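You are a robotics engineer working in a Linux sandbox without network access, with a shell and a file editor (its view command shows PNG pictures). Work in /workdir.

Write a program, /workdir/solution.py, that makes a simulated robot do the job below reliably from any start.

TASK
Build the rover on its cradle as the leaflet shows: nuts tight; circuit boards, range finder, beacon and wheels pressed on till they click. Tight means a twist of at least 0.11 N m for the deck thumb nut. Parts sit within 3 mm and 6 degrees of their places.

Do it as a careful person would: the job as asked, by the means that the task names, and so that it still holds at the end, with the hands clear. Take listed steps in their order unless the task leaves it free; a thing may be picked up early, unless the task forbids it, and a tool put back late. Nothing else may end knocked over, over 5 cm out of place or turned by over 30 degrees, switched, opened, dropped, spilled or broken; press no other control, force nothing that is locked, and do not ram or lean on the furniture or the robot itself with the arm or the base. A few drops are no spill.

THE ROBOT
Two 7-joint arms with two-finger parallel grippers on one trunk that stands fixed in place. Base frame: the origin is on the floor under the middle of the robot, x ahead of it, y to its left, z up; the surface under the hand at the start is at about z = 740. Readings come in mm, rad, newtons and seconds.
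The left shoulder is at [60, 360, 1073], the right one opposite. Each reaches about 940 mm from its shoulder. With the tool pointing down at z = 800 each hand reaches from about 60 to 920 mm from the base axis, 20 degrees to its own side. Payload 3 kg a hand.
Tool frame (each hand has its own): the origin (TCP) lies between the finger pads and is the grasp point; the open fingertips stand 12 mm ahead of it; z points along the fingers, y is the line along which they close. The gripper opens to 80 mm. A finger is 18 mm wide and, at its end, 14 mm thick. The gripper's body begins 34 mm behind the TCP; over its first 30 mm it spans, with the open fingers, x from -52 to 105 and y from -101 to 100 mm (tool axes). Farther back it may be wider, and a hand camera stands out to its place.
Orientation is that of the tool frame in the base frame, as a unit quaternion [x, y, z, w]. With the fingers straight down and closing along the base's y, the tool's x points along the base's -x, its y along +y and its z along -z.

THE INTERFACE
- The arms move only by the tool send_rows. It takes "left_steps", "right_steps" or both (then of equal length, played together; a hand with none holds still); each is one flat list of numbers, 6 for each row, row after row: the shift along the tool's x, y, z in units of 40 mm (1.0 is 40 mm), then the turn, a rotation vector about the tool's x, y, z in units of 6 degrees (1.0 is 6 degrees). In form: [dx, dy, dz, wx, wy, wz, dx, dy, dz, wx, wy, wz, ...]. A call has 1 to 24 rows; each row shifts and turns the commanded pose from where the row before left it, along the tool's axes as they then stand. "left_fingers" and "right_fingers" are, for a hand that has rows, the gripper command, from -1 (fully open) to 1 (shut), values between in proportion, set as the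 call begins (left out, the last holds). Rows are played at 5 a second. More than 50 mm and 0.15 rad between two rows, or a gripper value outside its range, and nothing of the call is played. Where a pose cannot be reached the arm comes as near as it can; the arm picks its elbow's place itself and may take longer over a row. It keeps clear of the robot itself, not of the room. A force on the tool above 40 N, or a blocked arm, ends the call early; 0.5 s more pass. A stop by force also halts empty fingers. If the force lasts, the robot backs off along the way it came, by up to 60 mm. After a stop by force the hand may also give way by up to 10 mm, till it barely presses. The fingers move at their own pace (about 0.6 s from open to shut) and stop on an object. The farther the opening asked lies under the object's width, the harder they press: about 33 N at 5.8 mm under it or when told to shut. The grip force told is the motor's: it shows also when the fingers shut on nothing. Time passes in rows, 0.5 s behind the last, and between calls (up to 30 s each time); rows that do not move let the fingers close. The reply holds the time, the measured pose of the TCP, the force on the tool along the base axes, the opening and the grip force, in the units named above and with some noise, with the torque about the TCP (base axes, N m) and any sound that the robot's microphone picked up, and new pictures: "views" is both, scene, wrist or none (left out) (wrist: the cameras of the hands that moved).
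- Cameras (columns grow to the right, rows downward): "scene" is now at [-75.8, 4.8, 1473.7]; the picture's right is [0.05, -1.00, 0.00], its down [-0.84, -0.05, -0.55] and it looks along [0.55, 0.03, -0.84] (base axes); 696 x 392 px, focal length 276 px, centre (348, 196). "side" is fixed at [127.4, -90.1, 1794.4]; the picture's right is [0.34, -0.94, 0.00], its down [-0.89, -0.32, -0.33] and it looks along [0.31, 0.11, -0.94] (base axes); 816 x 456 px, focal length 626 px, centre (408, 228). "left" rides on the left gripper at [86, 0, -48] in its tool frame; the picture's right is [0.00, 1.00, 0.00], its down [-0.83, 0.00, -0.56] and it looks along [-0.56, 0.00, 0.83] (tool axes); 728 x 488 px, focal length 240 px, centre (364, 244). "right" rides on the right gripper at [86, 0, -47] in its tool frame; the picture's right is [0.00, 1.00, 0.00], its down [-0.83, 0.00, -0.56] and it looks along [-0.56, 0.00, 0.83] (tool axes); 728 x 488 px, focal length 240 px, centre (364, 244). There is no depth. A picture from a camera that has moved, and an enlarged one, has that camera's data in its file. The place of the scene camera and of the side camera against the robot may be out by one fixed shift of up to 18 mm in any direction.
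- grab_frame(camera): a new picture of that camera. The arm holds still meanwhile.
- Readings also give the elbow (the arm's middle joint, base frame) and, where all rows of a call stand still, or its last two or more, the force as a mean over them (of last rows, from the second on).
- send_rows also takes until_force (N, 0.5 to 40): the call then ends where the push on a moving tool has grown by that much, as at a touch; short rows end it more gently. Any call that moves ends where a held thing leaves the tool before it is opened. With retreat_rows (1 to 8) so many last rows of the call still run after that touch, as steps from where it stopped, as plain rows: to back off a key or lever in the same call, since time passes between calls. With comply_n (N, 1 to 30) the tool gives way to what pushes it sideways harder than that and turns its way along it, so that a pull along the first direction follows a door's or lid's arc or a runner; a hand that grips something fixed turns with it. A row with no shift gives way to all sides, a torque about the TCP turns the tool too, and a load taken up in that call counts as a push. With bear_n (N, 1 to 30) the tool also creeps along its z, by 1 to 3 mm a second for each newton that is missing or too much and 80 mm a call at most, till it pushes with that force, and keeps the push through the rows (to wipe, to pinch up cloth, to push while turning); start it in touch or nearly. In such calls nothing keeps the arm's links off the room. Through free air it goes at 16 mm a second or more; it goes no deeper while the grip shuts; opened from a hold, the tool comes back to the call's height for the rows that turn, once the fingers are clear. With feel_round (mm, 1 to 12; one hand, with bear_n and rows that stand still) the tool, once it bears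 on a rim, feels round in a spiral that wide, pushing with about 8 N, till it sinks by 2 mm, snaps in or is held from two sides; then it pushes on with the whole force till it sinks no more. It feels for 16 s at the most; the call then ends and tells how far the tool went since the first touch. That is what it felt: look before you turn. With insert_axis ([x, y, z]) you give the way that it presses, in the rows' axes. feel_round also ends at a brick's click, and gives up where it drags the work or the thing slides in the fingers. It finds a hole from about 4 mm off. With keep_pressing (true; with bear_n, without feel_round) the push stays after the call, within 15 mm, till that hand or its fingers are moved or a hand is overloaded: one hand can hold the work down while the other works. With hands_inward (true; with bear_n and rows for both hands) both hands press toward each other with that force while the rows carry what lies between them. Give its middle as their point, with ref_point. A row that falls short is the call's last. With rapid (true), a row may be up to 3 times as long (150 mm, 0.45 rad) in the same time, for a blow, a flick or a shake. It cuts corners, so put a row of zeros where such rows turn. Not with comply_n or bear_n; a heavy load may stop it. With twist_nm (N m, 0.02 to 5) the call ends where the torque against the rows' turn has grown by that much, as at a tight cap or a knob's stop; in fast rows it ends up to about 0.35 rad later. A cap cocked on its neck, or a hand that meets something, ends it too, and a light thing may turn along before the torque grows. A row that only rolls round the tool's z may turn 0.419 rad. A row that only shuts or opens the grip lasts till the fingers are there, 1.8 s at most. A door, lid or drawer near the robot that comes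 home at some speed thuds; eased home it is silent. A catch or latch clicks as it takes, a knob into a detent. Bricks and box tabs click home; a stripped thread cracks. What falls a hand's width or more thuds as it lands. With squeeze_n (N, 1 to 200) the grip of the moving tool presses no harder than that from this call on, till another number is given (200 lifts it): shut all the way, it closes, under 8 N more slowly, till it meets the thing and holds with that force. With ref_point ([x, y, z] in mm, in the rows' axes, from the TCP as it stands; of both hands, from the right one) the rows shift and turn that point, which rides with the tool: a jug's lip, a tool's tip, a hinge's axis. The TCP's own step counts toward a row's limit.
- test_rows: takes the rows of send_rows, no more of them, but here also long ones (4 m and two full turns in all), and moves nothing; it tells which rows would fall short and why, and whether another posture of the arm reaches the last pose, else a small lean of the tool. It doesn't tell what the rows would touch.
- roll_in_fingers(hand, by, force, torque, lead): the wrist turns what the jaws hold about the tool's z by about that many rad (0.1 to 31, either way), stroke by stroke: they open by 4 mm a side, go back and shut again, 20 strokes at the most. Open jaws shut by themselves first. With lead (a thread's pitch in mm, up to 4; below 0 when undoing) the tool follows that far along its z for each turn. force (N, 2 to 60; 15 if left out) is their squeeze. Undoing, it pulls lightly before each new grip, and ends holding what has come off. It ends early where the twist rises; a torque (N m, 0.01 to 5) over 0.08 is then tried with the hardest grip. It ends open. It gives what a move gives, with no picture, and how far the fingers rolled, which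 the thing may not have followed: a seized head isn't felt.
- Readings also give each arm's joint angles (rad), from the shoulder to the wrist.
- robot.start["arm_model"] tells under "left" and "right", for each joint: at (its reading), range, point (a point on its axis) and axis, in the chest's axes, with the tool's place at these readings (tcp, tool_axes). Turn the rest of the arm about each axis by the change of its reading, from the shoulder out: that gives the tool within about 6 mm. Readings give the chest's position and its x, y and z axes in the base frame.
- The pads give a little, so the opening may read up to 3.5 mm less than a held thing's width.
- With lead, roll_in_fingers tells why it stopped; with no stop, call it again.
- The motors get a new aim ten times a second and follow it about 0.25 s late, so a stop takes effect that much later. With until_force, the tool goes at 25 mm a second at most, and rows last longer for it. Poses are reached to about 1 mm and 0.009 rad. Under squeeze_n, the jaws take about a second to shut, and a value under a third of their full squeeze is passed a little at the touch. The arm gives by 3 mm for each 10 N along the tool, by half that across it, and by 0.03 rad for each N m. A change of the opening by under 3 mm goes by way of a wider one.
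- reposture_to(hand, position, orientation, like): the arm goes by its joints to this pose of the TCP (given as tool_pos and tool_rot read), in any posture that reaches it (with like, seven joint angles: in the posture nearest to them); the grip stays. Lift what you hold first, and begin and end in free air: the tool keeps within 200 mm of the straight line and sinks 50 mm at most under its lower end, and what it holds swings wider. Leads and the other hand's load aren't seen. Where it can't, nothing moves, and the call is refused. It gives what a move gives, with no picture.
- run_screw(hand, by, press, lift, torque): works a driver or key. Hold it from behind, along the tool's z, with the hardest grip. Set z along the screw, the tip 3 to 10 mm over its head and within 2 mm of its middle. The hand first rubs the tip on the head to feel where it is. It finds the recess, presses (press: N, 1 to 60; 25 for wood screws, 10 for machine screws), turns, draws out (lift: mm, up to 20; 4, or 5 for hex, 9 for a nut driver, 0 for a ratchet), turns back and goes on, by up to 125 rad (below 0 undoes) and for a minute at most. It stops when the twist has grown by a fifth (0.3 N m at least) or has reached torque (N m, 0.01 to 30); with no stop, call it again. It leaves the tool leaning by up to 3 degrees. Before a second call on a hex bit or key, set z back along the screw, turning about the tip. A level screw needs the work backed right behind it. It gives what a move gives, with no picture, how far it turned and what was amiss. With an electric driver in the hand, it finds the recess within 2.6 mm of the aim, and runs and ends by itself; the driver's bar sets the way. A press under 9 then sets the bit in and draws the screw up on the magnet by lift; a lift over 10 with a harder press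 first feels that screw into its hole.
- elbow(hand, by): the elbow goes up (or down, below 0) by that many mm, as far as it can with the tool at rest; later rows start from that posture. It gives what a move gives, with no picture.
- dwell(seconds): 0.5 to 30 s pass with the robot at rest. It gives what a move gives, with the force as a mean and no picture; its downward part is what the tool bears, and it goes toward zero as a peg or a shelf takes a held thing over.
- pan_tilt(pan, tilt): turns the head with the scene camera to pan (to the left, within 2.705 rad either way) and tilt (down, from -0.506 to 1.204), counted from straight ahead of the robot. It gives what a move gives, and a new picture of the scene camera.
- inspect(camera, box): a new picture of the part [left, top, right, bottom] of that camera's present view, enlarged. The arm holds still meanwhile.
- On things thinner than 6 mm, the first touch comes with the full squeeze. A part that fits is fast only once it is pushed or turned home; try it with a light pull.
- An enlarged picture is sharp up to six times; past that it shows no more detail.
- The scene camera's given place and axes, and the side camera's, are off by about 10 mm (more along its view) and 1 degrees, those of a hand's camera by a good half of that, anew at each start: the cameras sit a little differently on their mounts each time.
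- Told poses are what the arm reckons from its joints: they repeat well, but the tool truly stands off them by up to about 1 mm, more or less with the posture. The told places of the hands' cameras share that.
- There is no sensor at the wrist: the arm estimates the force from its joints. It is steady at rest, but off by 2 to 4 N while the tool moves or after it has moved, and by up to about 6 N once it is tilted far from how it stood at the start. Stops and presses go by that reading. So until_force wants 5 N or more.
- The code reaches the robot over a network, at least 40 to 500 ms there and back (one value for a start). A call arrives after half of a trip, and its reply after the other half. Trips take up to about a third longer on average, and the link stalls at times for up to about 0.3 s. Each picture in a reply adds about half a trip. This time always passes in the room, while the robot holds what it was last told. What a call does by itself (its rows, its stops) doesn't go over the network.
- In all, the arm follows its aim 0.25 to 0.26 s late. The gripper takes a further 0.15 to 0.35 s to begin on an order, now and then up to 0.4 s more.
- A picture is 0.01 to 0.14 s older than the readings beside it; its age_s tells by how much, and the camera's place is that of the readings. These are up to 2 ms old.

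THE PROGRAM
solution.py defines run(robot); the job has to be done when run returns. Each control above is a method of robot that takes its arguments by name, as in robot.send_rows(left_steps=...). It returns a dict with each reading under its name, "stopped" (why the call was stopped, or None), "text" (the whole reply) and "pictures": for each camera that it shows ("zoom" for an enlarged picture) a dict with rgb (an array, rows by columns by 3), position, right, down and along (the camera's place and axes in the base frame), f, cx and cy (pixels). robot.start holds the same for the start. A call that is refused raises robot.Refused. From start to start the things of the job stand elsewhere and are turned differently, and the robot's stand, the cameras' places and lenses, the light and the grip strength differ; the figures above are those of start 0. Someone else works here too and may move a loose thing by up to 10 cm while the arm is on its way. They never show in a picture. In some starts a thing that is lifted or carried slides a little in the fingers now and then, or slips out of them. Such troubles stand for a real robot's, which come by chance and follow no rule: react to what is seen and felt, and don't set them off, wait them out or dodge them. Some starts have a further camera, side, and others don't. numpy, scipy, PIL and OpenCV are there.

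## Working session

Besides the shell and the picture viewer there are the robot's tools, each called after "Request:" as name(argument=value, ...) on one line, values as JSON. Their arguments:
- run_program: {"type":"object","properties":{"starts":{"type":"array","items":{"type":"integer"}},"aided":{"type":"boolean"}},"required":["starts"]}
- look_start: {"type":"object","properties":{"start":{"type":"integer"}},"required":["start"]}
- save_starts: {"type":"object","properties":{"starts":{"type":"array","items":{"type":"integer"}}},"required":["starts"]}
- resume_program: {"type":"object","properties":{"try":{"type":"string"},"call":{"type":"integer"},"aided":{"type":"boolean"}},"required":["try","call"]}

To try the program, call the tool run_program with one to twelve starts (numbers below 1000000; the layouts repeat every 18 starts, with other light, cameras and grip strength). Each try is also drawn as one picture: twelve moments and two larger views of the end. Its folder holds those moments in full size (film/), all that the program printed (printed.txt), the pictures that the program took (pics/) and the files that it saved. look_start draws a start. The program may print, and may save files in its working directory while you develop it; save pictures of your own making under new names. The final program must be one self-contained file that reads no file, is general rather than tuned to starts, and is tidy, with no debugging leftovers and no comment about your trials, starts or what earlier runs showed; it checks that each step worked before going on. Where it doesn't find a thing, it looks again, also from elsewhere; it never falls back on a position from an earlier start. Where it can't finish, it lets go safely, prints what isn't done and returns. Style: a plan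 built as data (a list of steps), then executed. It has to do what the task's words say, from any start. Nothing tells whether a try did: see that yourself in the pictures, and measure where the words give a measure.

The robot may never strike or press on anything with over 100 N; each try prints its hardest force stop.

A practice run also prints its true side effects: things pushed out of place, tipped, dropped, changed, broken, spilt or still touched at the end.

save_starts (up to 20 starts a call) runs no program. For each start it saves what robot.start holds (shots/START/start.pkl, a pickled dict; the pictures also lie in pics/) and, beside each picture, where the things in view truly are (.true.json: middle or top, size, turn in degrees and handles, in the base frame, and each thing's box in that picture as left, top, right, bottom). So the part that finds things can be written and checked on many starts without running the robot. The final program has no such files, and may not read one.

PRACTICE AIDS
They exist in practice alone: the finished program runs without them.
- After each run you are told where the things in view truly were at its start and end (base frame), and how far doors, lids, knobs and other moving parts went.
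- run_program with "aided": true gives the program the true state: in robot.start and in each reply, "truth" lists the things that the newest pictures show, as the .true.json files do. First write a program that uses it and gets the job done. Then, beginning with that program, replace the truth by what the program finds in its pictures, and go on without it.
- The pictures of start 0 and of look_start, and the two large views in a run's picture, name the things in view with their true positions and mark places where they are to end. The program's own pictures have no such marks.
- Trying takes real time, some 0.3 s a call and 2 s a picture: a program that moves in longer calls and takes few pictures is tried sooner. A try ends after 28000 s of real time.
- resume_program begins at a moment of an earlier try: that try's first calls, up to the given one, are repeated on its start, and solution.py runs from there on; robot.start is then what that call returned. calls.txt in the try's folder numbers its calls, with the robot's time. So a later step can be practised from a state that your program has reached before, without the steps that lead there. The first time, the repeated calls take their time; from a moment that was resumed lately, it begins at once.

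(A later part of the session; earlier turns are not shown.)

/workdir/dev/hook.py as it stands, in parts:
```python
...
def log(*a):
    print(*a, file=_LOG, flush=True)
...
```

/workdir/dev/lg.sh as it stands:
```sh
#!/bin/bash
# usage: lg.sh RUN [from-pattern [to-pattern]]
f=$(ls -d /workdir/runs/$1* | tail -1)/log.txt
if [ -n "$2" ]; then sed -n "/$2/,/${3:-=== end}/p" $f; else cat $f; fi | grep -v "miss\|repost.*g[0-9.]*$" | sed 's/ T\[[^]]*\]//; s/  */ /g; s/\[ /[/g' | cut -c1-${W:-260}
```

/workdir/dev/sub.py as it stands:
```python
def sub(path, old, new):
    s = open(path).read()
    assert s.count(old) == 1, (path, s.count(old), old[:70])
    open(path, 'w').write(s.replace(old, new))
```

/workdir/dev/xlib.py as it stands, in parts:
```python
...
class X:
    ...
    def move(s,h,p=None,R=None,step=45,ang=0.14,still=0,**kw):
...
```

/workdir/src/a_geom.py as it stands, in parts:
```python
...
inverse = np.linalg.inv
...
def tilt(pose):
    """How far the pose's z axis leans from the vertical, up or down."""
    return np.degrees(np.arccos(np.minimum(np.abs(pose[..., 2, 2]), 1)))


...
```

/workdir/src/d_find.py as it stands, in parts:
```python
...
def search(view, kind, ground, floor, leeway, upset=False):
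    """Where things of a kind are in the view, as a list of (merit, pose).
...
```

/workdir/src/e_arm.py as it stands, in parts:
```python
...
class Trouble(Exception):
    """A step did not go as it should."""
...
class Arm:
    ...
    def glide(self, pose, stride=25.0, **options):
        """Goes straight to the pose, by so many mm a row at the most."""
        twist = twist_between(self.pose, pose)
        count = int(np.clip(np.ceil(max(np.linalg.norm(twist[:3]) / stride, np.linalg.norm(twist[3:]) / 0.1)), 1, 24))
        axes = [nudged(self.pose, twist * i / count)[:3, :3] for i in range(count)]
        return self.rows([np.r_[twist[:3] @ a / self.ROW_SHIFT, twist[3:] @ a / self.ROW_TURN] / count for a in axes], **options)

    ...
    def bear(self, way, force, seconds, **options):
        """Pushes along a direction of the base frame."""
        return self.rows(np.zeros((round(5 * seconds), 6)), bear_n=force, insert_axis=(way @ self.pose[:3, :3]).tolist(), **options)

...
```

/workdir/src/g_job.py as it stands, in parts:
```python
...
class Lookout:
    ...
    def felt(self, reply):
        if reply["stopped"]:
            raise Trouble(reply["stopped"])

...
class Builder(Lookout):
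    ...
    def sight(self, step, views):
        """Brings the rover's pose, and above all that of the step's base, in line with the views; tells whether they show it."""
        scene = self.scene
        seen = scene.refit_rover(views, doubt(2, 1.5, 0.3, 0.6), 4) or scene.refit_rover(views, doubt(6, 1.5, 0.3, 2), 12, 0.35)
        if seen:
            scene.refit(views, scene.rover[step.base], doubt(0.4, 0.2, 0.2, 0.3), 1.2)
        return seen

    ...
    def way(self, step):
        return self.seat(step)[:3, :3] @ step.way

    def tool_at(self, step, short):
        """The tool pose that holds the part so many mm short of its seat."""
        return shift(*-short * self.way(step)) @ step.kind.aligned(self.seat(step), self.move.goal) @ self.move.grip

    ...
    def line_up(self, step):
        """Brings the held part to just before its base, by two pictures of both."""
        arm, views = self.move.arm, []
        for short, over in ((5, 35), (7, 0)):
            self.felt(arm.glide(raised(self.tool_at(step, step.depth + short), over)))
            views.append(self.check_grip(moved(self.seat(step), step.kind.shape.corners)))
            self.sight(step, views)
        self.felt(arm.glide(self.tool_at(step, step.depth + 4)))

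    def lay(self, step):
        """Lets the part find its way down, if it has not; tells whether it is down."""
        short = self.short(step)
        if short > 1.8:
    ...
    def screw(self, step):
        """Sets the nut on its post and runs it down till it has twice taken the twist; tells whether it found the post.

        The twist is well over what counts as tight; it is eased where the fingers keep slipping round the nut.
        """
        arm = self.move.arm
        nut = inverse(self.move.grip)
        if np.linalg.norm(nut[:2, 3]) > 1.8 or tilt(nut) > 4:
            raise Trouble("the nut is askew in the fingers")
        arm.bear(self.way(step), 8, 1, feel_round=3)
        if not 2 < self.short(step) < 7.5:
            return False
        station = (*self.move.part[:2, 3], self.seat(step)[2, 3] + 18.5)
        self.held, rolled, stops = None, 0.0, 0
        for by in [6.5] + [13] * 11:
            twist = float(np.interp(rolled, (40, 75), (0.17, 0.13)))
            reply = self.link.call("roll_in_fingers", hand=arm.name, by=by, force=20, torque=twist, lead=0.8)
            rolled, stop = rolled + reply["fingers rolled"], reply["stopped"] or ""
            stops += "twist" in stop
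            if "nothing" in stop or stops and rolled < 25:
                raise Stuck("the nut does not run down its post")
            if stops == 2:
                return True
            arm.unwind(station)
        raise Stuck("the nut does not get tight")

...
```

```bash
cd /workdir; W=300 dev/lg.sh 028_start242 '^#22[0-9] ' '^#25[0-9] ' | head -90
```

```text
#220 534s send_r l 1 {'until_force': 8} -> [651.6, -12.6, 818.9] F[1.2, -0.3, -1.3] w31.2 g0.0
#221 572s roll_i l {'by': 13, 'force': 20, 'torque': 0.17, 'lead': 0.8} -> [652.0, -12.5, 818.1] F[-0.2, 0.2, -1.2] w31.2 g0.0 q[0.32 0.81 0.29 1.56 -0.29 0.81 -0.93] fingers rolled: 5.672 strokes: 5 STOP<the twist at the wrist rose to the torque asked for>
#222 573s send_r l 1 {'until_force': 8} -> [652.1, -13.8, 819.3] F[0.7, 0.2, -1.4] w31.2 g0.2
#223 585s roll_i l {'by': 13, 'force': 20, 'torque': 0.17, 'lead': 0.8} -> [652.3, -13.3, 819.6] F[0.3, -0.1, -1.3] w29.6 g0.0 q[0.31 0.81 0.3 1.56 -0.3 0.82 -0.99] fingers rolled: 0.052 strokes: 2 STOP<the twist at the wrist rose to the torque asked for>
#224 586s send_r l 2 -> [651.8, -12.8, 864.2] F[0.2, 0.3, -2.7] w29.6 g0.1
 SEATED [0. 0. 0.] [-0. 0. -0.]
=== rear right nut after call 224 real 1147s cpu 55s
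 plan right nut direct=True w=19 take [370.56 -164.57 761.44] [180. 0. -3.] leave [653.71 -93.53 818.5 ] [-180. 0.3 -15.2] q=[0.42 0.66 0. 1.81 0.01 0.68 -2.46] 0.2s
 plan right nut direct=True w=19 take [389.34 -242.26 762.47] [180. 0. -14.3] leave [653.7 -93.53 815.5 ] [-180. 0.3 -15.2] q=[0.42 0.66 0. 1.81 0.01 0.68 -2.46] 0.2s
 plan right nut direct=True w=19 take [408.18 -289. 762.47] [180. 0. -23.6] leave [653.7 -93.53 815.5 ] [-180. 0.3 -15.2] q=[0.42 0.66 0. 1.81 0.01 0.68 -2.46] 0.2s
#227 596s send_r r 1 {'right_fingers': 0.35} -> [370.6, -165.0, 871.7] F[1.2, -1.7, 0.4] w25.5 g0.1
 spot nut v[228] | 0.51 [365.89 -164.92 740.55] [0.3 0.7 2.1]
 plan right nut direct=True w=19 take [365.89 -164.92 759.47] [180. 0. 2.1] leave [653.72 -93.53 820.5 ] [-180. 0.3 -15.2] q=[0.42 0.65 0. 1.81 0.01 0.69 -2.46] 0.1s
#229 598s send_r r 3 -> [365.2, -163.9, 798.4] F[2.4, -0.1, 0.9] w25.5 g0.1
 refit nut v[228, 230] s=0.55 d=[-1.29 0.12 -1.35] [0.8 1. -0.8]
#231 600s send_r r 1 -> [365.6, -165.1, 781.3] F[1.6, -1.3, 1.7] w25.5 g0.3
#232 602s send_r r 1 {'until_force': 8} -> [363.7, -165.1, 757.4] F[-0.5, -0.7, 1.7] w25.5 g0.0
#233 603s send_r r 1 {'right_fingers': 1.0} -> [363.8, -165.1, 757.2] F[-0.1, -0.5, 2.5] w19.0 g35.2
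#234 604s send_r r 3 -> [363.8, -164.6, 817.4] F[0.8, -0.9, 0.4] w19.0 g35.3
#237 610s send_r r 1 -> [652.3, -93.4, 866.1] F[0.9, -1.0, 1.0] w19.0 g35.1
 refit nut v[238] s=0.58 d=[0.9 -0.19 0.81] [0. -0.2 -0.1]
 refit nut v[238] s=0.59 d=[1.23 -0.21 1.01] [0.2 -0.4 -0.1]
 rover v[238] s=0.52 d=[-1.61 0.06 -0.6 ] [-0. -0.3 -0.4] at [575.45 -53.37 775.36] [-0. -0.1 -0.4]
 refit deck v[238] s=0.65 d=[-0.07 -0.23 0.06] [-0.1 -0. -0. ]
#239 612s send_r r 2 -> [649.8, -93.8, 832.5] F[0.0, -1.4, 1.4] w19.0 g34.6
 refit nut v[240] s=0.60 d=[0.19 -0. 0.1 ] [0. -0.1 -0.1]
 refit nut v[240] s=0.61 d=[0.46 -0.04 0.28] [0.1 -0.2 -0.2]
 rover v[238, 240] s=0.53 d=[0.12 0.06 0.09] [0.1 -0. -0. ] at [575.56 -53.31 775.46] [0.1 -0.1 -0.5]
 refit deck v[238, 240] s=0.64 d=[0.01 -0.05 0.05] [-0.1 0. -0. ]
#241 614s send_r r 1 -> [649.9, -93.6, 828.3] F[0.3, 0.2, 2.0] w19.0 g35.5
#242 616s send_r r 7 {'until_force': 8} -> [649.6, -93.8, 823.5] F[0.6, -0.6, 1.2] w19.0 g35.1 STOP<row 5 (right hand): the force on the tool changed by as much as was asked>
 !! TROUBLE the nut is askew in the fingers
#243 617s send_r r 2 -> [649.6, -94.0, 865.3] F[1.2, -0.9, -2.3] w19.0 g35.0
#245 621s repost r -> [542.5, -105.8, 879.2] F[1.8, -0.3, 0.8] w0.0 g27.0 STOP<stopped (right hand): the force on the tool passed its limit at 44 N (the readings are from after the stop)>
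 !! TROUBLE stopped (right hand): the force on the tool passed its limit at 44 N (the readings are from after the stop); the commanded pose is now the measured one
 spot nut v[246]
 spot nut v[247]
 !! TROUBLE the part is not where it was
#250 632s send_r l 1 {'left_fingers': -1.0} -> [547.1, 236.1, 1071.3] F[0.1, 1.8, -1.8] w79.8 g0.1
```

View /workdir/runs/028_start242/film.png

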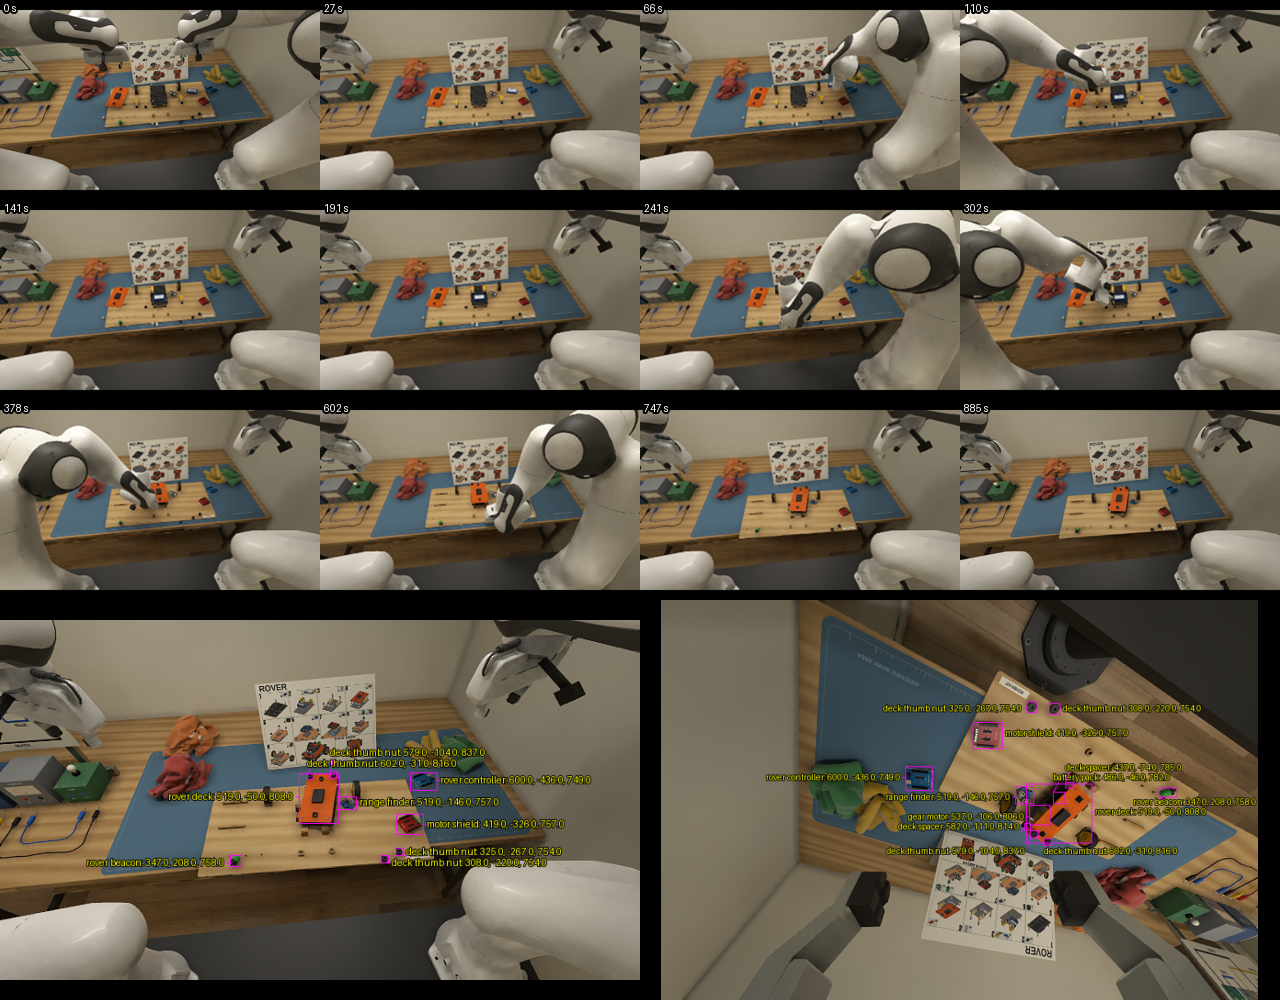

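```bash
cd /workdir; W=260 dev/lg.sh 028_start244 '^#19[3-9] ' '^#21[0-9] ' | head -50; echo ------; W=260 dev/lg.sh 028_start251 '^#24[6-9] ' '^#26[0-9] ' | head -50
```

```text
#193 276s send_r l 3 -> [636.1, 275.0, 812.9] F[-1.1, -1.6, 5.3] w55.0 g0.0
 refit deck v[192, 194] s=0.66 d=[0.1 -0.07 -0.02] [0.1 0.2 -0. ]
#195 278s send_r l 1 -> [635.8, 275.5, 794.4] F[-0.5, -1.0, 4.9] w55.0 g0.0
#196 279s send_r l 1 {'until_force': 8} -> [636.0, 275.6, 773.3] F[-0.3, -0.9, 4.3] w55.0 g0.1
#197 281s send_r l 1 {'left_fingers': 1.0} -> [636.0, 275.6, 773.4] F[-0.3, -1.0, 4.1] w47.2 g43.6
#198 282s send_r l 3 -> [636.2, 275.2, 833.2] F[-0.1, -0.4, 3.1] w47.2 g43.9
#200 286s repost l -> [647.2, 88.9, 877.2] F[-0.7, -3.2, 3.9] w0.0 g30.1 STOP<stopped (left hand): the held thing left the tool>
 !! TROUBLE stopped (left hand): the held thing left the tool; the commanded pose is now the measured one
 spot deck v[201]
 spot deck v[202] | 0.54 [620.39 153.31 772.6 ] [-27.8 -0.2 95.1]
 plan right deck direct=True w=48 take [614.05 152.7 787.32] [-179.8 -17.8 5. ] leave [629.92 -0.11 813.28] [180. 10.1 -89.7] q=[0.55 0.7 0. 1.77 0.27 0.6 -1.25] 0.2s
#205 295s send_r r 1 {'right_fingers': -0.38} -> [613.8, 152.3, 897.0] F[0.2, -1.5, 1.4] w55.0 g0.0
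 spot deck v[206] | 0.55 [621.45 154.27 771.4 ] [-28.1 0. 94.7]
 plan right deck direct=True w=48 take [613.73 153.63 786.73] [180. -28.1 4.7] leave [629.92 1.39 813.42] [180. 0.1 -89.7] q=[0.56 0.73 0. 1.7 0. 0.72 -1.01] 0.1s
#207 297s send_r r 3 -> [613.8, 154.0, 827.5] F[1.8, 0.6, -0.2] w55.0 g0.1
 refit deck v[206, 208] s=0.69 d=[0.04 -0.06 -0.27] [0. 0.1 0. ]
#209 299s send_r r 1 -> [613.8, 153.4, 808.1] F[0.5, 0.1, -1.2] w55.0 g0.0
#210 300s send_r r 1 {'until_force': 8} -> [613.7, 153.1, 786.1] F[0.1, 0.1, 0.1] w55.0 g0.0
------
#247 658s send_r r 3 -> [501.8, -439.4, 802.1] F[-1.2, -1.4, -0.5] w25.8 g0.0
 refit nut v[246, 248] s=0.57 d=[0.11 -0.13 -0.03] [-0. 0.7 1.9]
#249 659s send_r r 1 -> [501.5, -440.4, 784.4] F[-1.5, -0.8, 0.4] w25.8 g0.0
#250 661s send_r r 1 {'until_force': 8} -> [501.8, -439.2, 762.9] F[-1.5, -1.3, 0.8] w25.8 g0.1
#251 662s send_r r 1 {'right_fingers': 1.0} -> [501.7, -439.1, 762.8] F[-1.9, -1.6, 0.6] w19.0 g40.2
#252 663s send_r r 3 -> [501.2, -439.4, 822.7] F[-1.8, -1.2, 0.7] w19.0 g40.4
#254 665s send_r r 1 -> [554.7, -108.8, 872.3] F[-0.6, 0.5, 0.9] w0.0 g31.3 STOP<row 1 (right hand): the held thing left the tool>
 !! TROUBLE stopped in row 1 (right hand): the held thing left the tool; the commanded pose is now the measured one
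 spot nut v[255]
 spot nut v[256]
 !! TROUBLE the part is not where it was
```

```bash
cd /workdir; cat dev/nuts.py; python3 dev/nuts.py 028 | cut -c1-200 | head -60
```

```text
import glob,re,collections,sys
import numpy as np
rows=[]; num=lambda s:np.array(s.replace(',',' ').split(),float)
for f in sorted(f for p in sys.argv[1:] for f in glob.glob(f'/workdir/runs/{p}*/log.txt')):
    txt=open(f).read(); st=f.split('/')[3][4:]
    for part in txt.split('=== ')[1:]:
        if ' nut after' not in part.split('\n')[0]: continue
        rolls=re.findall(r'roll_i (\w).*?-> \[(.*?)\].*?w([\d.]+) g.*?fingers rolled: ([\d.]+) strokes: (\d+)(.*)',part)
        if not rolls: continue
        g=re.findall(r"_fingers': 1.0\}.*?w1[789].\d g([\d.]+)",part)
        P=np.array([num(r[1]) for r in rolls])
        tot=sum(float(r[3]) for r in rolls); 
        rows.append((st,part.split(' nut')[0],rolls[0][0],float(g[-1]) if g else 0,tot,len(rolls),np.linalg.norm(P[:,:2]-np.median(P[:,:2],axis=0),axis=1).max(),P[0],' '.join(f"{float(r[3]):.1f}/{r[4]}{'*' if 'twist' in r[5] else ''}" for r in rolls[3:])))
print(len(rows))
T=np.array([r[4] for r in rows]); print('total rolled',np.percentile(T,[0,10,50,75,90,95,100]).round(1))
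print('wander',np.percentile([r[6] for r in rows],[50,90,99,100]).round(1))
G=np.array([r[3] for r in rows]); print('grip',np.percentile(G,[0,10,50,90,100]))
for r in rows:
    if r[4]>48 or r[6]>4: print(r[0],r[1],r[2],'g',r[3],'tot',round(r[4],1),'wander',r[6].round(1),r[7].round(0),r[8][:90])
for lo,hi in ((0,30),(30,34),(34,38),(38,42),(42,60)):
    m=(G>=lo)&(G<hi); print(lo,hi,m.sum(),np.percentile(T[m],[50,90,100]).round(1) if m.any() else '')
45
total rolled [37.8 37.9 38.1 38.4 40.5 40.9 42.9]
wander [0.9 1.7 2.4 2.5]
grip [19.9  21.78 32.3  41.54 44.2 ]
0 30 16 [38.1 38.4 41.7]
30 34 9 [38.1 41.1 42.9]
34 38 8 [38.2 39.3 40.4]
38 42 8 [38.  38.1 38.1]
42 60 4 [39.8 40.8 41. ]
```

```bash
cd /workdir; W=200 dev/lg.sh 028_start251 '^#254 ' '^#29[0-9] ' | grep -v "spot [a-mo-z]" | head -50; grep -n "repost" runs/028_start251/log.txt | sed -n '/#25[0-9]/p' | cut -c1-200
```

```text
#254 665s send_r r 1 -> [554.7, -108.8, 872.3] F[-0.6, 0.5, 0.9] w0.0 g31.3 STOP<row 1 (right hand): the held thing left the tool>
 !! TROUBLE stopped in row 1 (right hand): the held thing left the tool; the commanded pose is now the measured one
 spot nut v[255]
 spot nut v[256]
 !! TROUBLE the part is not where it was
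#266 681s send_r r 1 {'right_fingers': -1.0} -> [598.9, -439.2, 1072.0] F[-1.6, -0.2, 1.2] w80.2 g0.0
 rover v[259, 267] s=0.34 d=[0.69 -1.45 -0. ] [0. -0.1 -0.3] at [630.87 -151.21 775.32] [0. -0. -0.8]
 spot nut v[260, 261] | 0.47 [488. -516.9 739.42] [-0.5 0.3 4.5] | 0.45 [565.37 -237.16 747.48] [-3. -0.1 -0.8]
 plan right nut direct=True w=19 take [565.37 -237.16 765.4 ] [180. 0. -105.8] leave [555.12 -110.43 818.04] [179.9 -0.1 -30.7] q=[0.47 0.44 -0. 2.2 -0. 0.5 -2.13] 0.2s
 plan right nut direct=True w=19 take [488. -516.9 754.4] [180. 0. 94.5] leave [555.12 -110.43 815.04] [-180. 0.1 134.3] q=[0.47 0.45 -0. 2.2 -0. 0.49 1.27] 0.1s
#273 697s send_r r 1 {'right_fingers': 0.35} -> [565.7, -236.9, 875.4] F[-0.1, -1.1, 2.1] w26.2 g0.0
 spot nut v[274] | 0.40 [565.26 -239.84 747.55] [0.2 -0.1 1.7]
 plan right nut direct=True w=19 take [565.22 -239.79 767.4 ] [180. 0. -90.1] leave [555.12 -110.42 820.04] [179.9 -0.1 -30.7] q=[0.47 0.44 -0. 2.2 -0. 0.5 -2.13] 0.2s
#275 699s send_r r 3 -> [564.3, -239.6, 807.2] F[-2.9, -0.6, 2.1] w26.2 g0.1
 refit nut v[274, 276] s=0.58 d=[0. -0.22 0.28] [-0.3 -0.4 1.6]
#277 700s send_r r 1 -> [566.1, -240.8, 790.5] F[-0.9, -0.2, -0.1] w26.2 g0.0
#278 701s send_r r 1 {'until_force': 8} -> [565.2, -239.8, 767.8] F[-1.1, -1.4, 1.0] w26.2 g0.0
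#279 703s send_r r 1 {'right_fingers': 1.0} -> [565.3, -239.8, 766.7] F[-0.8, -1.8, 1.6] w18.2 g40.1
#280 704s send_r r 3 -> [565.1, -239.3, 827.4] F[1.2, 0.4, 0.4] w18.2 g40.2
#283 707s send_r r 1 -> [554.8, -111.0, 865.1] F[-1.3, 0.0, 2.5] w18.2 g40.2
 refit nut v[284] s=0.62 d=[-0.42 0.23 0.19] [-0.3 -0.4 -0. ]
 refit nut v[284] s=0.63 d=[-0.43 0.23 0.16] [-0.4 -0.6 0.3]
 rover v[284] s=0.71 d=[0.55 0.63 0.01] [0.1 -0. -0. ] at [631.42 -150.57 775.33] [0.1 -0. -0.8]
 refit deck v[284] s=0.71 d=[0.07 -0.14 0.04] [0.1 0. -0.1]
#285 709s send_r r 2 -> [556.5, -110.0, 832.0] F[-3.3, -0.5, 1.6] w18.2 g40.5
 refit nut v[286] s=0.55 d=[0.11 -0.03 0.04] [-0.1 -0.1 0. ]
 refit nut v[286] s=0.56 d=[0.13 -0.06 0.04] [-0.2 -0.2 0.5]
 rover v[284, 286] s=0.61 d=[0.05 -0.02 0.42] [0. -0.2 -0. ] at [631.47 -150.6 775.75] [0.1 -0.2 -0.9]
 refit deck v[284, 286] s=0.66 d=[0.03 -0.06 0.02] [0. -0. -0.1]
#287 710s send_r r 1 -> [556.4, -109.7, 829.0] F[-1.8, -0.8, -0.1] w18.2 g39.7
#288 712s send_r r 7 {'until_force': 8} -> [556.2, -110.2, 824.3] F[-2.0, -0.9, 1.2] w18.2 g40.0 STOP<row 5 (right hand): the force on the tool changed by as much as was asked>
#289 729s send_r r 5 {'bear_n': 8, 'insert_axis': [0.02, -0.0, 1.0], 'feel_round': 3} -> [553.7, -111.4, 824.1] F[3.6, 1.2, 8.0] w18.2 g39.7 q[0.4 0.43 0.06 2.21 -0.03 0.51 -2.09] the right tool went 
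 short 4.92 off [-2.37 -1.27 -0.01] [-0.3 -0.1 -1.7]
#290 748s roll_i r {'by': 6.5, 'force': 20, 'torque': 0.17, 'lead': 0.8} -> [553.2, -111.4, 824.0] F[-1.2, -0.2, 1.6] w30.0 g0.0 q[0.81 0.45 -0.33 2.2 0.32 0.54 1.02] fingers rolled: 6.493 strokes: 3
501:#253 665s repost r   -> [554.6, -108.6, 871.4] F[-1.4, 0.2, 0.4] T[0.01, -0.2, -0.06] w0.0 g30.7
508:#257 668s repost r   -> [400.1, -399.9, 1180.1] F[-1.7, -0.4, 1.6] T[0.11, -0.06, -0.04] w0.0 g31.0
509:#258 672s repost l   -> [601.8, 139.9, 1071.7] F[0.7, -0.5, -0.5] T[0.2, 0.07, -0.28] w80.2 g0.0
```

```bash
cd /workdir; cat > dev/nuts2.py <<'E'
import glob,re,sys
import numpy as np
num=lambda s:np.array(s.replace(',',' ').split(),float)
rows=[]
for f in sorted(f for p in sys.argv[1:] for f in glob.glob(f'/workdir/runs/{p}*/log.txt')):
    txt=open(f).read(); st=f.split('/')[3][4:]
    for part in txt.split('=== ')[1:]:
        if ' nut after' not in part.split('\n')[0]: continue
        head=part.split('roll_i')[0]
        L=head.split('\n')
        b=[i for i,l in enumerate(L) if 'bear_n' in l]
        sh=re.findall(r'short ([-\d.]+) off \[(.*?)\]',head)
        if not b: continue
        u=[l for l in L[:b[-1]] if 'until_force' in l][-1]
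        z0=num(re.search(r'-> \[(.*?)\]',u).group(1)); z1=num(re.search(r'-> \[(.*?)\]',L[b[-1]]).group(1))
        rows.append((st,part.split(' nut')[0],len(b),[float(s[0]) for s in sh],z1-z0,L[b[-1]].split(']')[-1][:150]))
S=np.array([r[3][-1] for r in rows if r[3]]); print(len(rows),np.percentile(S,[0,1,10,50,90,99,100]).round(2))
D=np.array([r[4] for r in rows]); print(np.percentile(D[:,2],[0,1,10,50,90,99,100]).round(2), np.percentile(np.hypot(D[:,0],D[:,1]),[50,90,99,100]).round(2))
for r in rows:
    if r[2]>1 or not r[3] or not 3.5<r[3][-1]<6: print(r)
import collections
print(collections.Counter(re.sub(r'[-\d.]+','N',r[5]) for r in rows).most_common(8))
E
python3 dev/nuts2.py 01 020 021 028 | cut -c1-260 | head -40; grep -l "askew in the fingers" runs/*/log.txt
```

```text
259 [-8.47  3.56  4.25  4.88  5.34  5.83  6.24]
[-6.7  -1.3  -0.7  -0.1   0.1   0.34  0.5 ] [1.41 2.94 5.17 7.04]
('start100', 'rear left', 1, [], array([-2.4,  1.7, -0.4]), ' STOP<row 5 (left hand): it sank and bears again, or is held from two sides>')
('start100', 'rear right', 1, [], array([ 0.8,  0.7, -0.6]), ' STOP<row 5 (left hand): it sank and bears again, or is held from two sides>')
('start100', 'front left', 1, [], array([-1.1,  1. , -0.3]), ' STOP<row 5 (left hand): it sank and bears again, or is held from two sides>')
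('start101', 'rear left', 1, [], array([-0.2,  0.5, -0.3]), ' STOP<row 5 (left hand): it sank and bears again, or is held from two sides>')
('start101', 'rear right', 1, [], array([-2.2,  0.8, -0.4]), '')
('start102', 'rear left', 1, [], array([-1.1, -0.2, -0.5]), ' STOP<row 5 (left hand): it sank and bears again, or is held from two sides>')
('start102', 'rear right', 1, [], array([ 0.2, -0.3, -0.2]), ' STOP<row 5 (right hand): it sank and bears again, or is held from two sides>')
('start102', 'front left', 1, [], array([-0.3, -1.5,  0.3]), ' STOP<row 5 (right hand): it sank and bears again, or is held from two sides>')
('start102', 'front right', 1, [], array([ 0.3, -1.1, -0.3]), ' STOP<row 5 (right hand): it sank and bears again, or is held from two sides>')
('start103', 'rear left', 1, [], array([-0.9,  1. , -0.1]), ' STOP<row 5 (left hand): it sank and bears again, or is held from two sides>')
('start103', 'rear right', 1, [], array([ 0.5, -0.2, -0.1]), ' STOP<row 5 (left hand): it sank and bears again, or is held from two sides>')
('start103', 'front left', 1, [], array([-1.1, -0.8,  0.2]), ' STOP<row 5 (left hand): it sank and bears again, or is held from two sides>')
('start103', 'front right', 1, [], array([ 0.4, -0.4, -0.2]), ' STOP<row 5 (left hand): it sank and bears again, or is held from two sides>')
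('start104', 'rear left', 1, [], array([ 0.1,  0.4, -0.3]), ' STOP<row 5 (right hand): it sank and bears again, or is held from two sides>')
('start104', 'rear right', 1, [], array([-0.3, -0.5, -0.5]), ' STOP<row 5 (right hand): it sank and bears again, or is held from two sides>')
('start104', 'front left', 1, [], array([-0.9, -1.2, -0.2]), ' STOP<row 5 (right hand): it sank and bears again, or is held from two sides>')
('start104', 'front right', 1, [], array([ 0. , -0.4, -0.1]), ' STOP<row 5 (right hand): it sank and bears again, or is held from two sides>')
('start105', 'rear left', 1, [], array([ 0.6,  0.9, -1. ]), ' STOP<row 5 (right hand): it sank and bears again, or is held from two sides>')
('start105', 'rear right', 1, [], array([0.3, 0.3, 0. ]), ' STOP<row 5 (right hand): it sank and bears again, or is held from two sides>')
('start105', 'front left', 1, [], array([-1.1, -1.2, -0.5]), ' STOP<row 5 (right hand): it sank and bears again, or is held from two sides>')
('start107', 'rear left', 1, [], array([-1.3,  0.5, -0.2]), ' STOP<row 5 (right hand): it sank and bears again, or is held from two sides>')
('start107', 'rear right', 1, [], array([-0.6, -0.7, -0.1]), ' STOP<row 5 (right hand): it sank and bears again, or is held from two sides>')
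('start107', 'front left', 1, [], array([-1. , -1.3,  0. ]), ' STOP<row 5 (right hand): it sank and bears again, or is held from two sides>')
('start107', 'front right', 1, [], array([-0.2, -0.8,  0. ]), ' STOP<row 5 (right hand): it sank and bears again, or is held from two sides>')
('start108', 'rear left', 1, [], array([ 0.6, -2.2,  0.1]), ' STOP<row 5 (right hand): it sank and bears again, or is held from two sides>')
('start108', 'rear right', 1, [], array([ 0. ,  1.3, -0.1]), ' STOP<row 5 (right hand): it sank and bears again, or is held from two sides>')
('start108', 'front left', 1, [], array([-0.8, -0.4, -0.4]), ' STOP<row 5 (left hand): it sank and bears again, or is held from two sides>')
('start108', 'front right', 1, [], array([ 0.6, -1.7, -0.1]), ' STOP<row 5 (right hand): it sank and bears again, or is held from two sides>')
('start109', 'rear left', 1, [], array([0.6, 0.9, 0. ]), ' STOP<row 5 (right hand): it sank and bears again, or is held from two sides>')
('start109', 'rear right', 1, [], array([-0.5, -0.4,  0. ]), ' STOP<row 5 (right hand): it sank and bears again, or is held from two sides>')
('start109', 'front left', 1, [], array([-1.5, -1.2,  0. ]), ' STOP<row 5 (right hand): it sank and bears again, or is held from two sides>')
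('start109', 'front right', 1, [], array([-1.1, -0.5, -0.1]), ' STOP<row 5 (right hand): it sank and bears again, or is held from two sides>')
('start110', 'rear left', 1, [], array([ 0.8, -0.1, -0.1]), ' STOP<row 5 (right hand): it sank and bears again, or is held from two sides>')
('start110', 'rear right', 1, [], array([ 0.3,  0.2, -0.1]), ' STOP<row 5 (right hand): it sank and bears again, or is held from two sides>')
('start123', 'front right', 1, [6.24], array([-0.7, -3.6,  0.4]), ' STOP<row 5 (right hand): it sank and bears again, or is held from two sides>')
('start175', 'rear left', 26, [-6.72, -4.32, -5.34, -5.28, -5.53, -5.66, -6.21, -8.52, -8.44, -8.02, -8.31, -8.12, -9.26, -9.0, -8.94, -9.03, -8.57, -8.47, -8.56, -8.44, -7.99, -7.84, -7.85, -8.15, -9.1, -8.47], array([ 0.8, -3.2, -6.7]), ' stops so far: 1, th
('start191', 'front right', 1, [3.31], array([ 1.3, -1.1, -0.3]), ' STOP<row 5 (right hand): it sank and bears again, or is held from two sides>')
[(' STOP<row N (right hand): it sank and bears again, or is held from two sides>', 177), (' STOP<row N (left hand): it sank and bears again, or is held from two sides>', 46), ('', 30), (' stops so far: N, the hardest at N N KEY stops so far', 3), (' stops so f
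runs/028_start242/log.txt
```

```bash
cd /workdir; rm -rf src_old9; cp -r src src_old9; python3 - <<'E'
exec(open('dev/sub.py').read())
sub('src/g_job.py','''        arm = self.move.arm
        nut = inverse(self.move.grip)
        if np.linalg.norm(nut[:2, 3]) > 1.8 or tilt(nut) > 4:
            raise Trouble("the nut is askew in the fingers")
        arm.bear(self.way(step), 8, 1, feel_round=3)
''','''        arm = self.move.arm
        arm.bear(self.way(step), 8, 1, feel_round=3)
''')
sub('src/g_job.py','''        """Brings the held part to just before its base, by two pictures of both."""
''','''        """Brings the held part to just before its base, by two pictures of both.

        A nut has to sit on the tool's axis by then, for once it has touched its post it cannot be lifted off again.
        """
''')
sub('src/g_job.py','''            self.sight(step, views)
        self.felt(arm.glide(self.tool_at(step, step.depth + 4)))
''','''            self.sight(step, views)
        part = inverse(self.move.grip)
        if step.finish == "screw" and (np.linalg.norm(part[:2, 3]) > 1.8 or tilt(part) > 4):
            raise Trouble("the nut is askew in the fingers")
        self.felt(arm.glide(self.tool_at(step, step.depth + 4)))
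''')
E
cat src/d_find.py
```

```text
# ----------------------------------------------------------------------------
# Finding things
# ----------------------------------------------------------------------------

UPRIGHT, HALF_TURN, UPSIDE_DOWN = np.eye(4), turn(Z, 180), turn(X, 180)
ANY, HALF, ONE = range(0, 360, 15), range(0, 180, 15), [0]
LEAST_MERIT = 0.22


class Kind:
    """A sort of part.

    lies: the ways it may rest, each with the headings to try. twin: a turn that is easily mistaken, and mark: points
    that are darker than their twins. holds: where it may be gripped, as (frame with the fingers closing along y and
    coming down its z, width, how far the TCP may stay above it). spins: the turns that leave it the same. slack: tilts
    from which it rocks back into a lie when it is let go. tumbles: further lies of a flat part, in which it may land if it
    falls, and underside: the colour that it then shows.
    """

    def __init__(self, name, count, shape, colour, lies, holds=(), spins=(UPRIGHT,), twin=None, mark=None, slack=(),
                 tumbles=(), underside=None, least_merit=LEAST_MERIT):
        if tumbles:
            lies = lies + [(lie, ANY) for lie in tumbles]
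            holds = holds + [(frame((0, 0, 7), hold[:3, :3]) @ UPSIDE_DOWN, width, [7.5]) for hold, width, _ in holds]
        self.name, self.count, self.shape, self.flat = name, count, shape, bool(tumbles)
        self.colours = [MATERIALS.index(material) for material in (colour, underside) if material]
        self.holds, self.spins, self.twin, self.mark = holds, np.array(spins), twin, mark
        self.slack, self.least_merit = slack, least_merit
        self.lies = [[self.resting(turn(Z, yaw) @ lie) for yaw in yaws] for lie, yaws in lies]
        telling = np.vstack([rings.reshape(-1, 3) for material, rings in shape.solids if material == colour])
        self.spot_centre = (telling.min(0) + telling.max(0)) / 2
        self.spot_radius = np.prod(np.sort(np.ptp(telling, axis=0))[1:]) ** 0.5 / 2
        self.round, self.skin = len(spins) > 2, shape.skin(6.0)

    def resting(self, lie):
        return shift(z=-moved(lie, self.shape.corners)[:, 2].min()) @ lie

    def tumbled(self, pose):
        return self.flat and pose[2, 2] < 0.5

    def same_way_up(self, pose, model):
        """From -1 to 1: how nearly the two placings have the same side up."""
        return ((model @ self.spins)[:, 2, :3] @ pose[2, :3]).max().round(1)

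    def aligned(self, pose, model):
        """The same placing, spun to be most like the model pose."""
        poses = pose @ self.spins
        pose = poses[(poses[:, :3, :3] * model[:3, :3]).sum((1, 2)).argmax()]
        if self.round:
            pose = pose @ turn(Z, np.degrees(twist_between(pose, model)[3:] @ pose[:3, 2]))
        return pose


ROUND = [turn(Z, yaw) for yaw in ANY]
ACROSS = turn(Z, 90)
FRAME = Kind("chassis", 1, CHASSIS, "black", [(UPRIGHT, range(-30, 31, 10))])
KINDS = {kind.name: kind for kind in (
    Kind("deck", 1, DECK, "orange", [(UPRIGHT, range(0, 180, 10))], twin=HALF_TURN, holds=[(shift(z=8) @ ACROSS, 48, [8.6])]),
    Kind("wheel", 2, WHEEL, "black", [(turn(Y, -90), HALF), (UPRIGHT, ONE)], spins=ROUND,
         holds=[(shift(z=z) @ turn(Y, 90), 59, [3]) for z in (4, -4)]),
    Kind("shield", 1, SHIELD, "red", [(UPRIGHT, ANY)], tumbles=[UPSIDE_DOWN],
         holds=[(shift(z=12), 54, [7.6, 10.5, 12.5]), (shift(z=7) @ ACROSS, 62, [7.5, 10])]),
    Kind("battery", 1, BATTERY, "blue", [(UPRIGHT, HALF)], twin=HALF_TURN, tumbles=[UPSIDE_DOWN, turn(Y, 90)], slack=[turn(Y, 18)],
         mark=np.insert(lattice(np.arange(4, 8.1), np.arange(-14, 14.1, 0.5)), 2, 19, axis=2),
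         holds=[(shift(z=12) @ ACROSS, 38, [8.5, 11]), (shift(z=12), 70, [8.5, 11])]),
    Kind("controller", 1, CONTROLLER, "blue", [(UPRIGHT, ANY)], twin=HALF_TURN, tumbles=[UPSIDE_DOWN], underside="shade",
         holds=[(shift(-3, 0, 6), 56, [8.2, 10.5]), (shift(z=6) @ ACROSS, 70, [8.2, 10.5])]),
    Kind("motor", 2, MOTOR, "yellow", [(turn(X, roll), ANY) for roll in (0, 90, 180)],
         holds=[(side @ shift(5, 0, 2), 19, [8.4, 11]) for side in (UPRIGHT, UPSIDE_DOWN)]
         + [(side @ ACROSS, 63.6, [6, 8.6]) for side in (UPRIGHT, UPSIDE_DOWN)], slack=[turn(X, 15 * s) for s in SIDES]),
    Kind("beacon", 1, BEACON, "green", [(UPRIGHT, ONE), (turn(Y, 93), ANY)], spins=ROUND, holds=[(shift(z=10), 22, [8, 11])]),
    Kind("finder", 1, FINDER, "blue", [(turn(Y, pitch), ANY) for pitch in (0, 90, -85)],
         holds=[(shift(-1.5, 0, 29) @ ACROSS, 19, [2, 8]), (shift(6, 0, 26), 48, [3, 9, 16]), (shift(-5, 0, 29), 42, [8, 12, 14])]),
    Kind("nut", 4, NUT, "black", [(UPRIGHT, ONE), (UPSIDE_DOWN, ONE), (turn(Y, 90), range(0, 360, 30))], spins=ROUND,
         holds=[(shift(z=7.5), 19, [7.5, 10.5, 12.5]), (shift(z=7.5) @ UPSIDE_DOWN, 19, [8.7, 10.5, 12]),
                (shift(z=6) @ turn(X, 90), 12, [6, 9])], slack=[turn(Y, 18)], least_merit=0.35),
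    Kind("spacer", 4, SPACER, "white", [(UPRIGHT, ONE), (turn(Y, 90), HALF)], spins=ROUND + [UPSIDE_DOWN @ spin for spin in ROUND],
         holds=[(UPRIGHT, 12, [11, 8.6, 13, 17]), (turn(X, 90), 22, [8.6])], least_merit=0.33))}


def stencil(view, shape, pose, pixels):
    """Weights by pixel and material that reward the shape's colours inside its outline and punish them round it."""
    material = shape.looks(view.cast(shape, pose, pixels.reshape(-1, 2))[1], pose).reshape(pixels.shape[:2])
    inside = material[..., None] == np.arange(len(MATERIALS))
    areas = inside.sum((0, 1))
    shares = np.sqrt(areas) / max(np.sqrt(areas).sum(), 1)
    ring = cv2.dilate((material >= 0).astype(np.uint8), np.ones((5, 5), np.uint8)) & (material < 0)
    return (inside * shares / areas.clip(1) - ring[..., None] * shares / max(ring.sum(), 1)).astype(np.float32)


def evidence(view, pixels, covered):
    """Above zero where the pixels look like each material; zero where nothing can be told."""
    known = view.inside(pixels) & (sample(covered, pixels) == 0)
    return (view.likeness(pixels) - 0.4).astype(np.float32) * known[..., None]


def patch(view, shape, pose, rim=0):
    """A square lattice of pixels that takes in the shape."""
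    steps = np.arange(-14 - rim, 15 + rim) * shape.radius / view.pixel_size(moved(pose, shape.middle)) / 12
    return view.project(moved(pose, shape.middle)) + lattice(steps, steps)


def colour_match(view, shape, pose, covered):
    pixels = patch(view, shape, pose)
    return (stencil(view, shape, pose, pixels) * evidence(view, pixels, covered)).sum()


def rated(view, kind, fitted, covered):
    """A fit's merit, by its edges and its colours, and its pose. The plain faces of a flat part suit too many things."""
    pose, support = fitted
    return support * colour_match(view, kind.shape, pose, covered).clip(0) ** 0.5 * (0.7 if kind.tumbled(pose) else 1), pose


def spots(view, kind, material, ground, covered):
    """The pixels at which a material's colour gathers in a spot of the kind's size; ground is an even lattice of points."""
    pixels = view.project(ground)
    seen = view.inside(pixels)
    if not seen.any():
        return []
    window = np.ix_(seen.any(1), seen.any(0))
    pixels, blur = pixels[window], 0.6 * kind.spot_radius / np.linalg.norm(ground[0, 1] - ground[0, 0])
    colour = view.likeness(pixels, material) * seen[window] * (sample(covered, pixels) == 0)
    near, far = (cv2.GaussianBlur(colour, (0, 0), blur * k, borderType=cv2.BORDER_CONSTANT) for k in (1, 2))
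    height = near - far
    peaks = np.argwhere((height > 0.04) & (height == cv2.dilate(height, np.ones((int(blur) * 2 + 1,) * 2, np.uint8))))
    return [pixels[i, j] for i, j in sorted(peaks, key=lambda at: -height[tuple(at)])[:kind.count + 4]]


def slid(view, shape, pose, covered, steps=8):
    """The pose shifted level to where the colours suit it best, with that score."""
    pixels = patch(view, shape, pose, steps)
    weights, seen = stencil(view, shape, pose, pixels[steps:-steps, steps:-steps]), evidence(view, pixels, covered)
    scores = sum(cv2.matchTemplate(seen[..., m], weights[..., m], cv2.TM_CCORR) for m in {0, *weights.nonzero()[2]})
    i, j = np.unravel_index(scores.argmax(), scores.shape)
    here, there = view.at_height(pixels[[steps + 14, i + 14], [steps + 14, j + 14]], moved(pose, shape.middle)[2])
    return scores[i, j], shift(*(there - here)) @ pose


def search(view, kind, ground, floor, leeway, upset=False):
    """Where things of a kind are in the view, as a list of (merit, pose).

    floor gives the height of the surface under a point, and leeway how far a pose may stray from lying flat on it.
    A flat part is taken to be the right way up unless it may have been upset.
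    """
    covered, shape, found, ways = view.covered(), kind.shape, [], slice(1 if kind.flat and not upset else None)
    for pixel in (pixel for material in kind.colours[ways] for pixel in spots(view, kind, material, ground, covered)):
        options = []
        for lies in kind.lies[ways]:
            scored = []
            for lie in lies:
                spot = moved(lie, kind.spot_centre)
                level = floor(view.at_height(pixel, floor(ground.mean((0, 1))) + spot[2]))
                scored.append(slid(view, shape, shift(*(view.at_height(pixel, level + spot[2]) - spot)) @ lie, covered))
            options += sorted(scored, key=lambda option: -option[0])[:2]
        least = max(0.1, 0.7 * max(score for score, _ in options))
        poses = [pose for score, pose in options if score > least]
        fits = [rated(view, kind, fit([(view, shape)], pose, leeway(shape, pose), 2 + shape.radius / 10), covered)
                for pose in poses + [pose @ kind.twin for pose in poses[:1] if kind.twin is not None]]
        if fits:
            merit, pose = max(fits, key=lambda option: option[0])
            if kind.mark is not None:
                pose = min(pose, pose @ kind.twin, key=lambda way: sample(view.tones, view.project(moved(way, kind.mark))).mean())
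            found.append((merit, pose))
    return found


def facing(wheel, outward):
    """A wheel's pose with its z, which runs to the side with the spokes, roughly along the outward direction."""
    return max(wheel, wheel @ UPSIDE_DOWN, key=lambda pose: pose[:3, 2] @ outward)


def wrong_way_round(view, wheel):
    """Whether the view shows a plain disc on the side where the wheel should have spokes, or spokes on the other."""
    eye, angles = unit(moved(inverse(wheel), view.camera[:3, 3])), np.radians(range(0, 360, 3))
    rays = np.c_[np.cos(angles), np.sin(angles)][:, None] * np.arange(10, 19)[:, None]
    pixels = view.project(moved(wheel, np.insert(rays, 2, 8.5 * np.sign(eye[2]), axis=2)))
    seen = view.inside(pixels) & (sample(view.covered(), pixels) == 0)
    ring = np.where(seen, sample(view.tones, pixels).mean(2), np.nan).mean(1)
    ripple = np.abs(np.roll(ring, 2) + np.roll(ring, -2) - 2 * ring)
    return abs(eye[2]) > 0.3 and np.isnan(ripple).mean() < 0.4 and (np.nanmean(ripple) > 0.028) != (eye[2] > 0)


def settled(kind, pose):
    """The pose without a tilt that is too slight to be real; a round part is spun to have its y axis level."""
    if tilt(pose) < (5 if kind.round else 2):
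        axis = Z * np.sign(pose[2, 2])
        across = unit(np.cross(axis, pose[:3, 0]))
    elif kind.round:
        axis = pose[:3, 2]
        across = unit(np.cross(Z, axis))
    else:
        return pose
    return frame(pose[:3, 3], np.c_[np.cross(across, axis), across, axis])


class Thing:
    """A part at its latest known pose."""

    def __init__(self, kind, pose):
        self.kind, self.shape, self.pose = kind, kind.shape, pose

    @property
    def centre(self):
        return moved(self.pose, self.shape.middle)

    @property
    def corners(self):
        return moved(self.pose, self.shape.corners)


class Scene:
    """The bench, the rover's parts by name and the loose parts, as far as they are known, and the kinds that may have been upset."""

    def __init__(self, chassis):
        self.bench, self.leaflet = chassis, chassis @ shift(305, -15, MAT_TOP)
        self.rover, self.loose, self.upset = {"chassis": Thing(FRAME, chassis)}, [], set()

    def ground(self, step=2.0, near=None, within=0.0):
        """A lattice of points just over the table: all of it, or round a point."""
        low, high = np.array([(-255.0, -680.0), (200.0, 630.0)])
        if near is not None:
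            low, high = np.clip(moved(inverse(self.bench), near)[:2] + [[-within], [within]], low, high)
        xs, ys = (np.arange(a, b + 2 * step, step) for a, b in zip(low, high))
        return moved(self.bench, np.insert(lattice(xs, ys), 2, BOARD_TOP + 10, axis=2))

    def past_board(self, point):
        """How far the point lies outside the board's outline (below zero: inside)."""
        return (np.abs(moved(inverse(self.bench), point)[..., :2] + (40, 0)) - (160, 340)).max(-1)

    def teetering(self, thing):
        """Whether the thing stands on a thin pin at the very edge of the board."""
        return thing.shape is BEACON and thing.pose[2, 2] > 0.9 and abs(self.past_board(thing.pose[:3, 3])) < 8

    def floor(self, point):
        return self.bench[2, 3] + np.where(self.past_board(point) < 0, BOARD_TOP, MAT_TOP)

    def leeway(self, shape, pose):
        """Small parts lie flat, unless at the board's edge; large ones may lean on anything."""
        flat = shape.radius < 25 and abs(self.past_board(moved(pose, shape.middle))) > 14
        return doubt(6, 0.7, 3, 10) if flat else doubt(6, 4, 8, 10)

    def settle(self, thing):
        """Corrects a loose thing's pose for what must be so: it lies on the table, neither in it nor just over it."""
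        thing.pose = settled(thing.kind, thing.pose)
        points = moved(thing.pose, thing.kind.skin)
        drop = (points[:, 2] - self.bench[2, 3] - np.where(self.past_board(points) < -3, BOARD_TOP, MAT_TOP)).min()
        if drop < (4.5 if thing.shape.radius < 25 else 2.5):
            thing.pose = shift(z=-max(drop, -4)) @ thing.pose

    def standing(self, without=()):
        """What stands about, as (shape, pose)."""
        return [(CLOTHS, self.bench), (LEAFLET, self.leaflet)] + [
            (thing.shape, thing.pose) for thing in [*self.rover.values(), *self.loose] if thing not in without]

    def spot(self, views, kind, ground, without=()):
        """The likely things of a kind in the views, other than the known ones, best first, as (merit, pose)."""
        found, new = [], []
        for view in views:
            view.hiders = view.hand + self.standing(without) + [(LABEL, self.bench)] * (WHITE in kind.colours)
            found += search(view, kind, ground, self.floor, self.leeway, kind in self.upset)
        for merit, pose in sorted(found, key=lambda option: -option[0]):
            centre = moved(pose, kind.shape.middle)
            if merit > kind.least_merit and moved(inverse(self.bench), centre)[0] > -240 and all(
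                    np.linalg.norm(centre - moved(other, kind.shape.middle)) > 0.8 * kind.shape.radius for _, other in new):
                new.append((merit, pose))
        return new

    def refit(self, views, thing, covariance, reach, expected=None):
        """Draws a thing's pose to the views, and gives the share of its edges that they bear out."""
        for view in views:
            view.hiders = view.hand + self.standing([thing])
        thing.pose, support = best_fit([(view, thing.shape) for view in views], thing.pose, covariance, reach, expected)
        return support

    def refit_rover(self, views, covariance, reach, least=0.25):
        """Draws the rover to the views as one piece, if they show it and bear out that least share of its edges; tells whether they do."""
        parts, old = list(self.rover.values()), self.rover["chassis"].pose
        whole = Shape([solid for part in parts for solid in placed(inverse(old) @ part.pose, part.shape.solids)])
        for view in views:
            view.hiders = view.hand + self.standing(parts)
        new, support = (best_fit if reach > 5 else fit)([(view, whole) for view in views], old, covariance, reach, self.bench)
        seen = support > least and all(sum(Edges(view, whole, pose, 1.0).count for view in views) > 25 for pose in (old, new))
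        if seen:
            for part in parts:
                part.pose = new @ inverse(old) @ part.pose
            self.bench = shift(z=0.7 * (self.bench - new)[2, 3]) @ settled(FRAME, new)
        return seen
```

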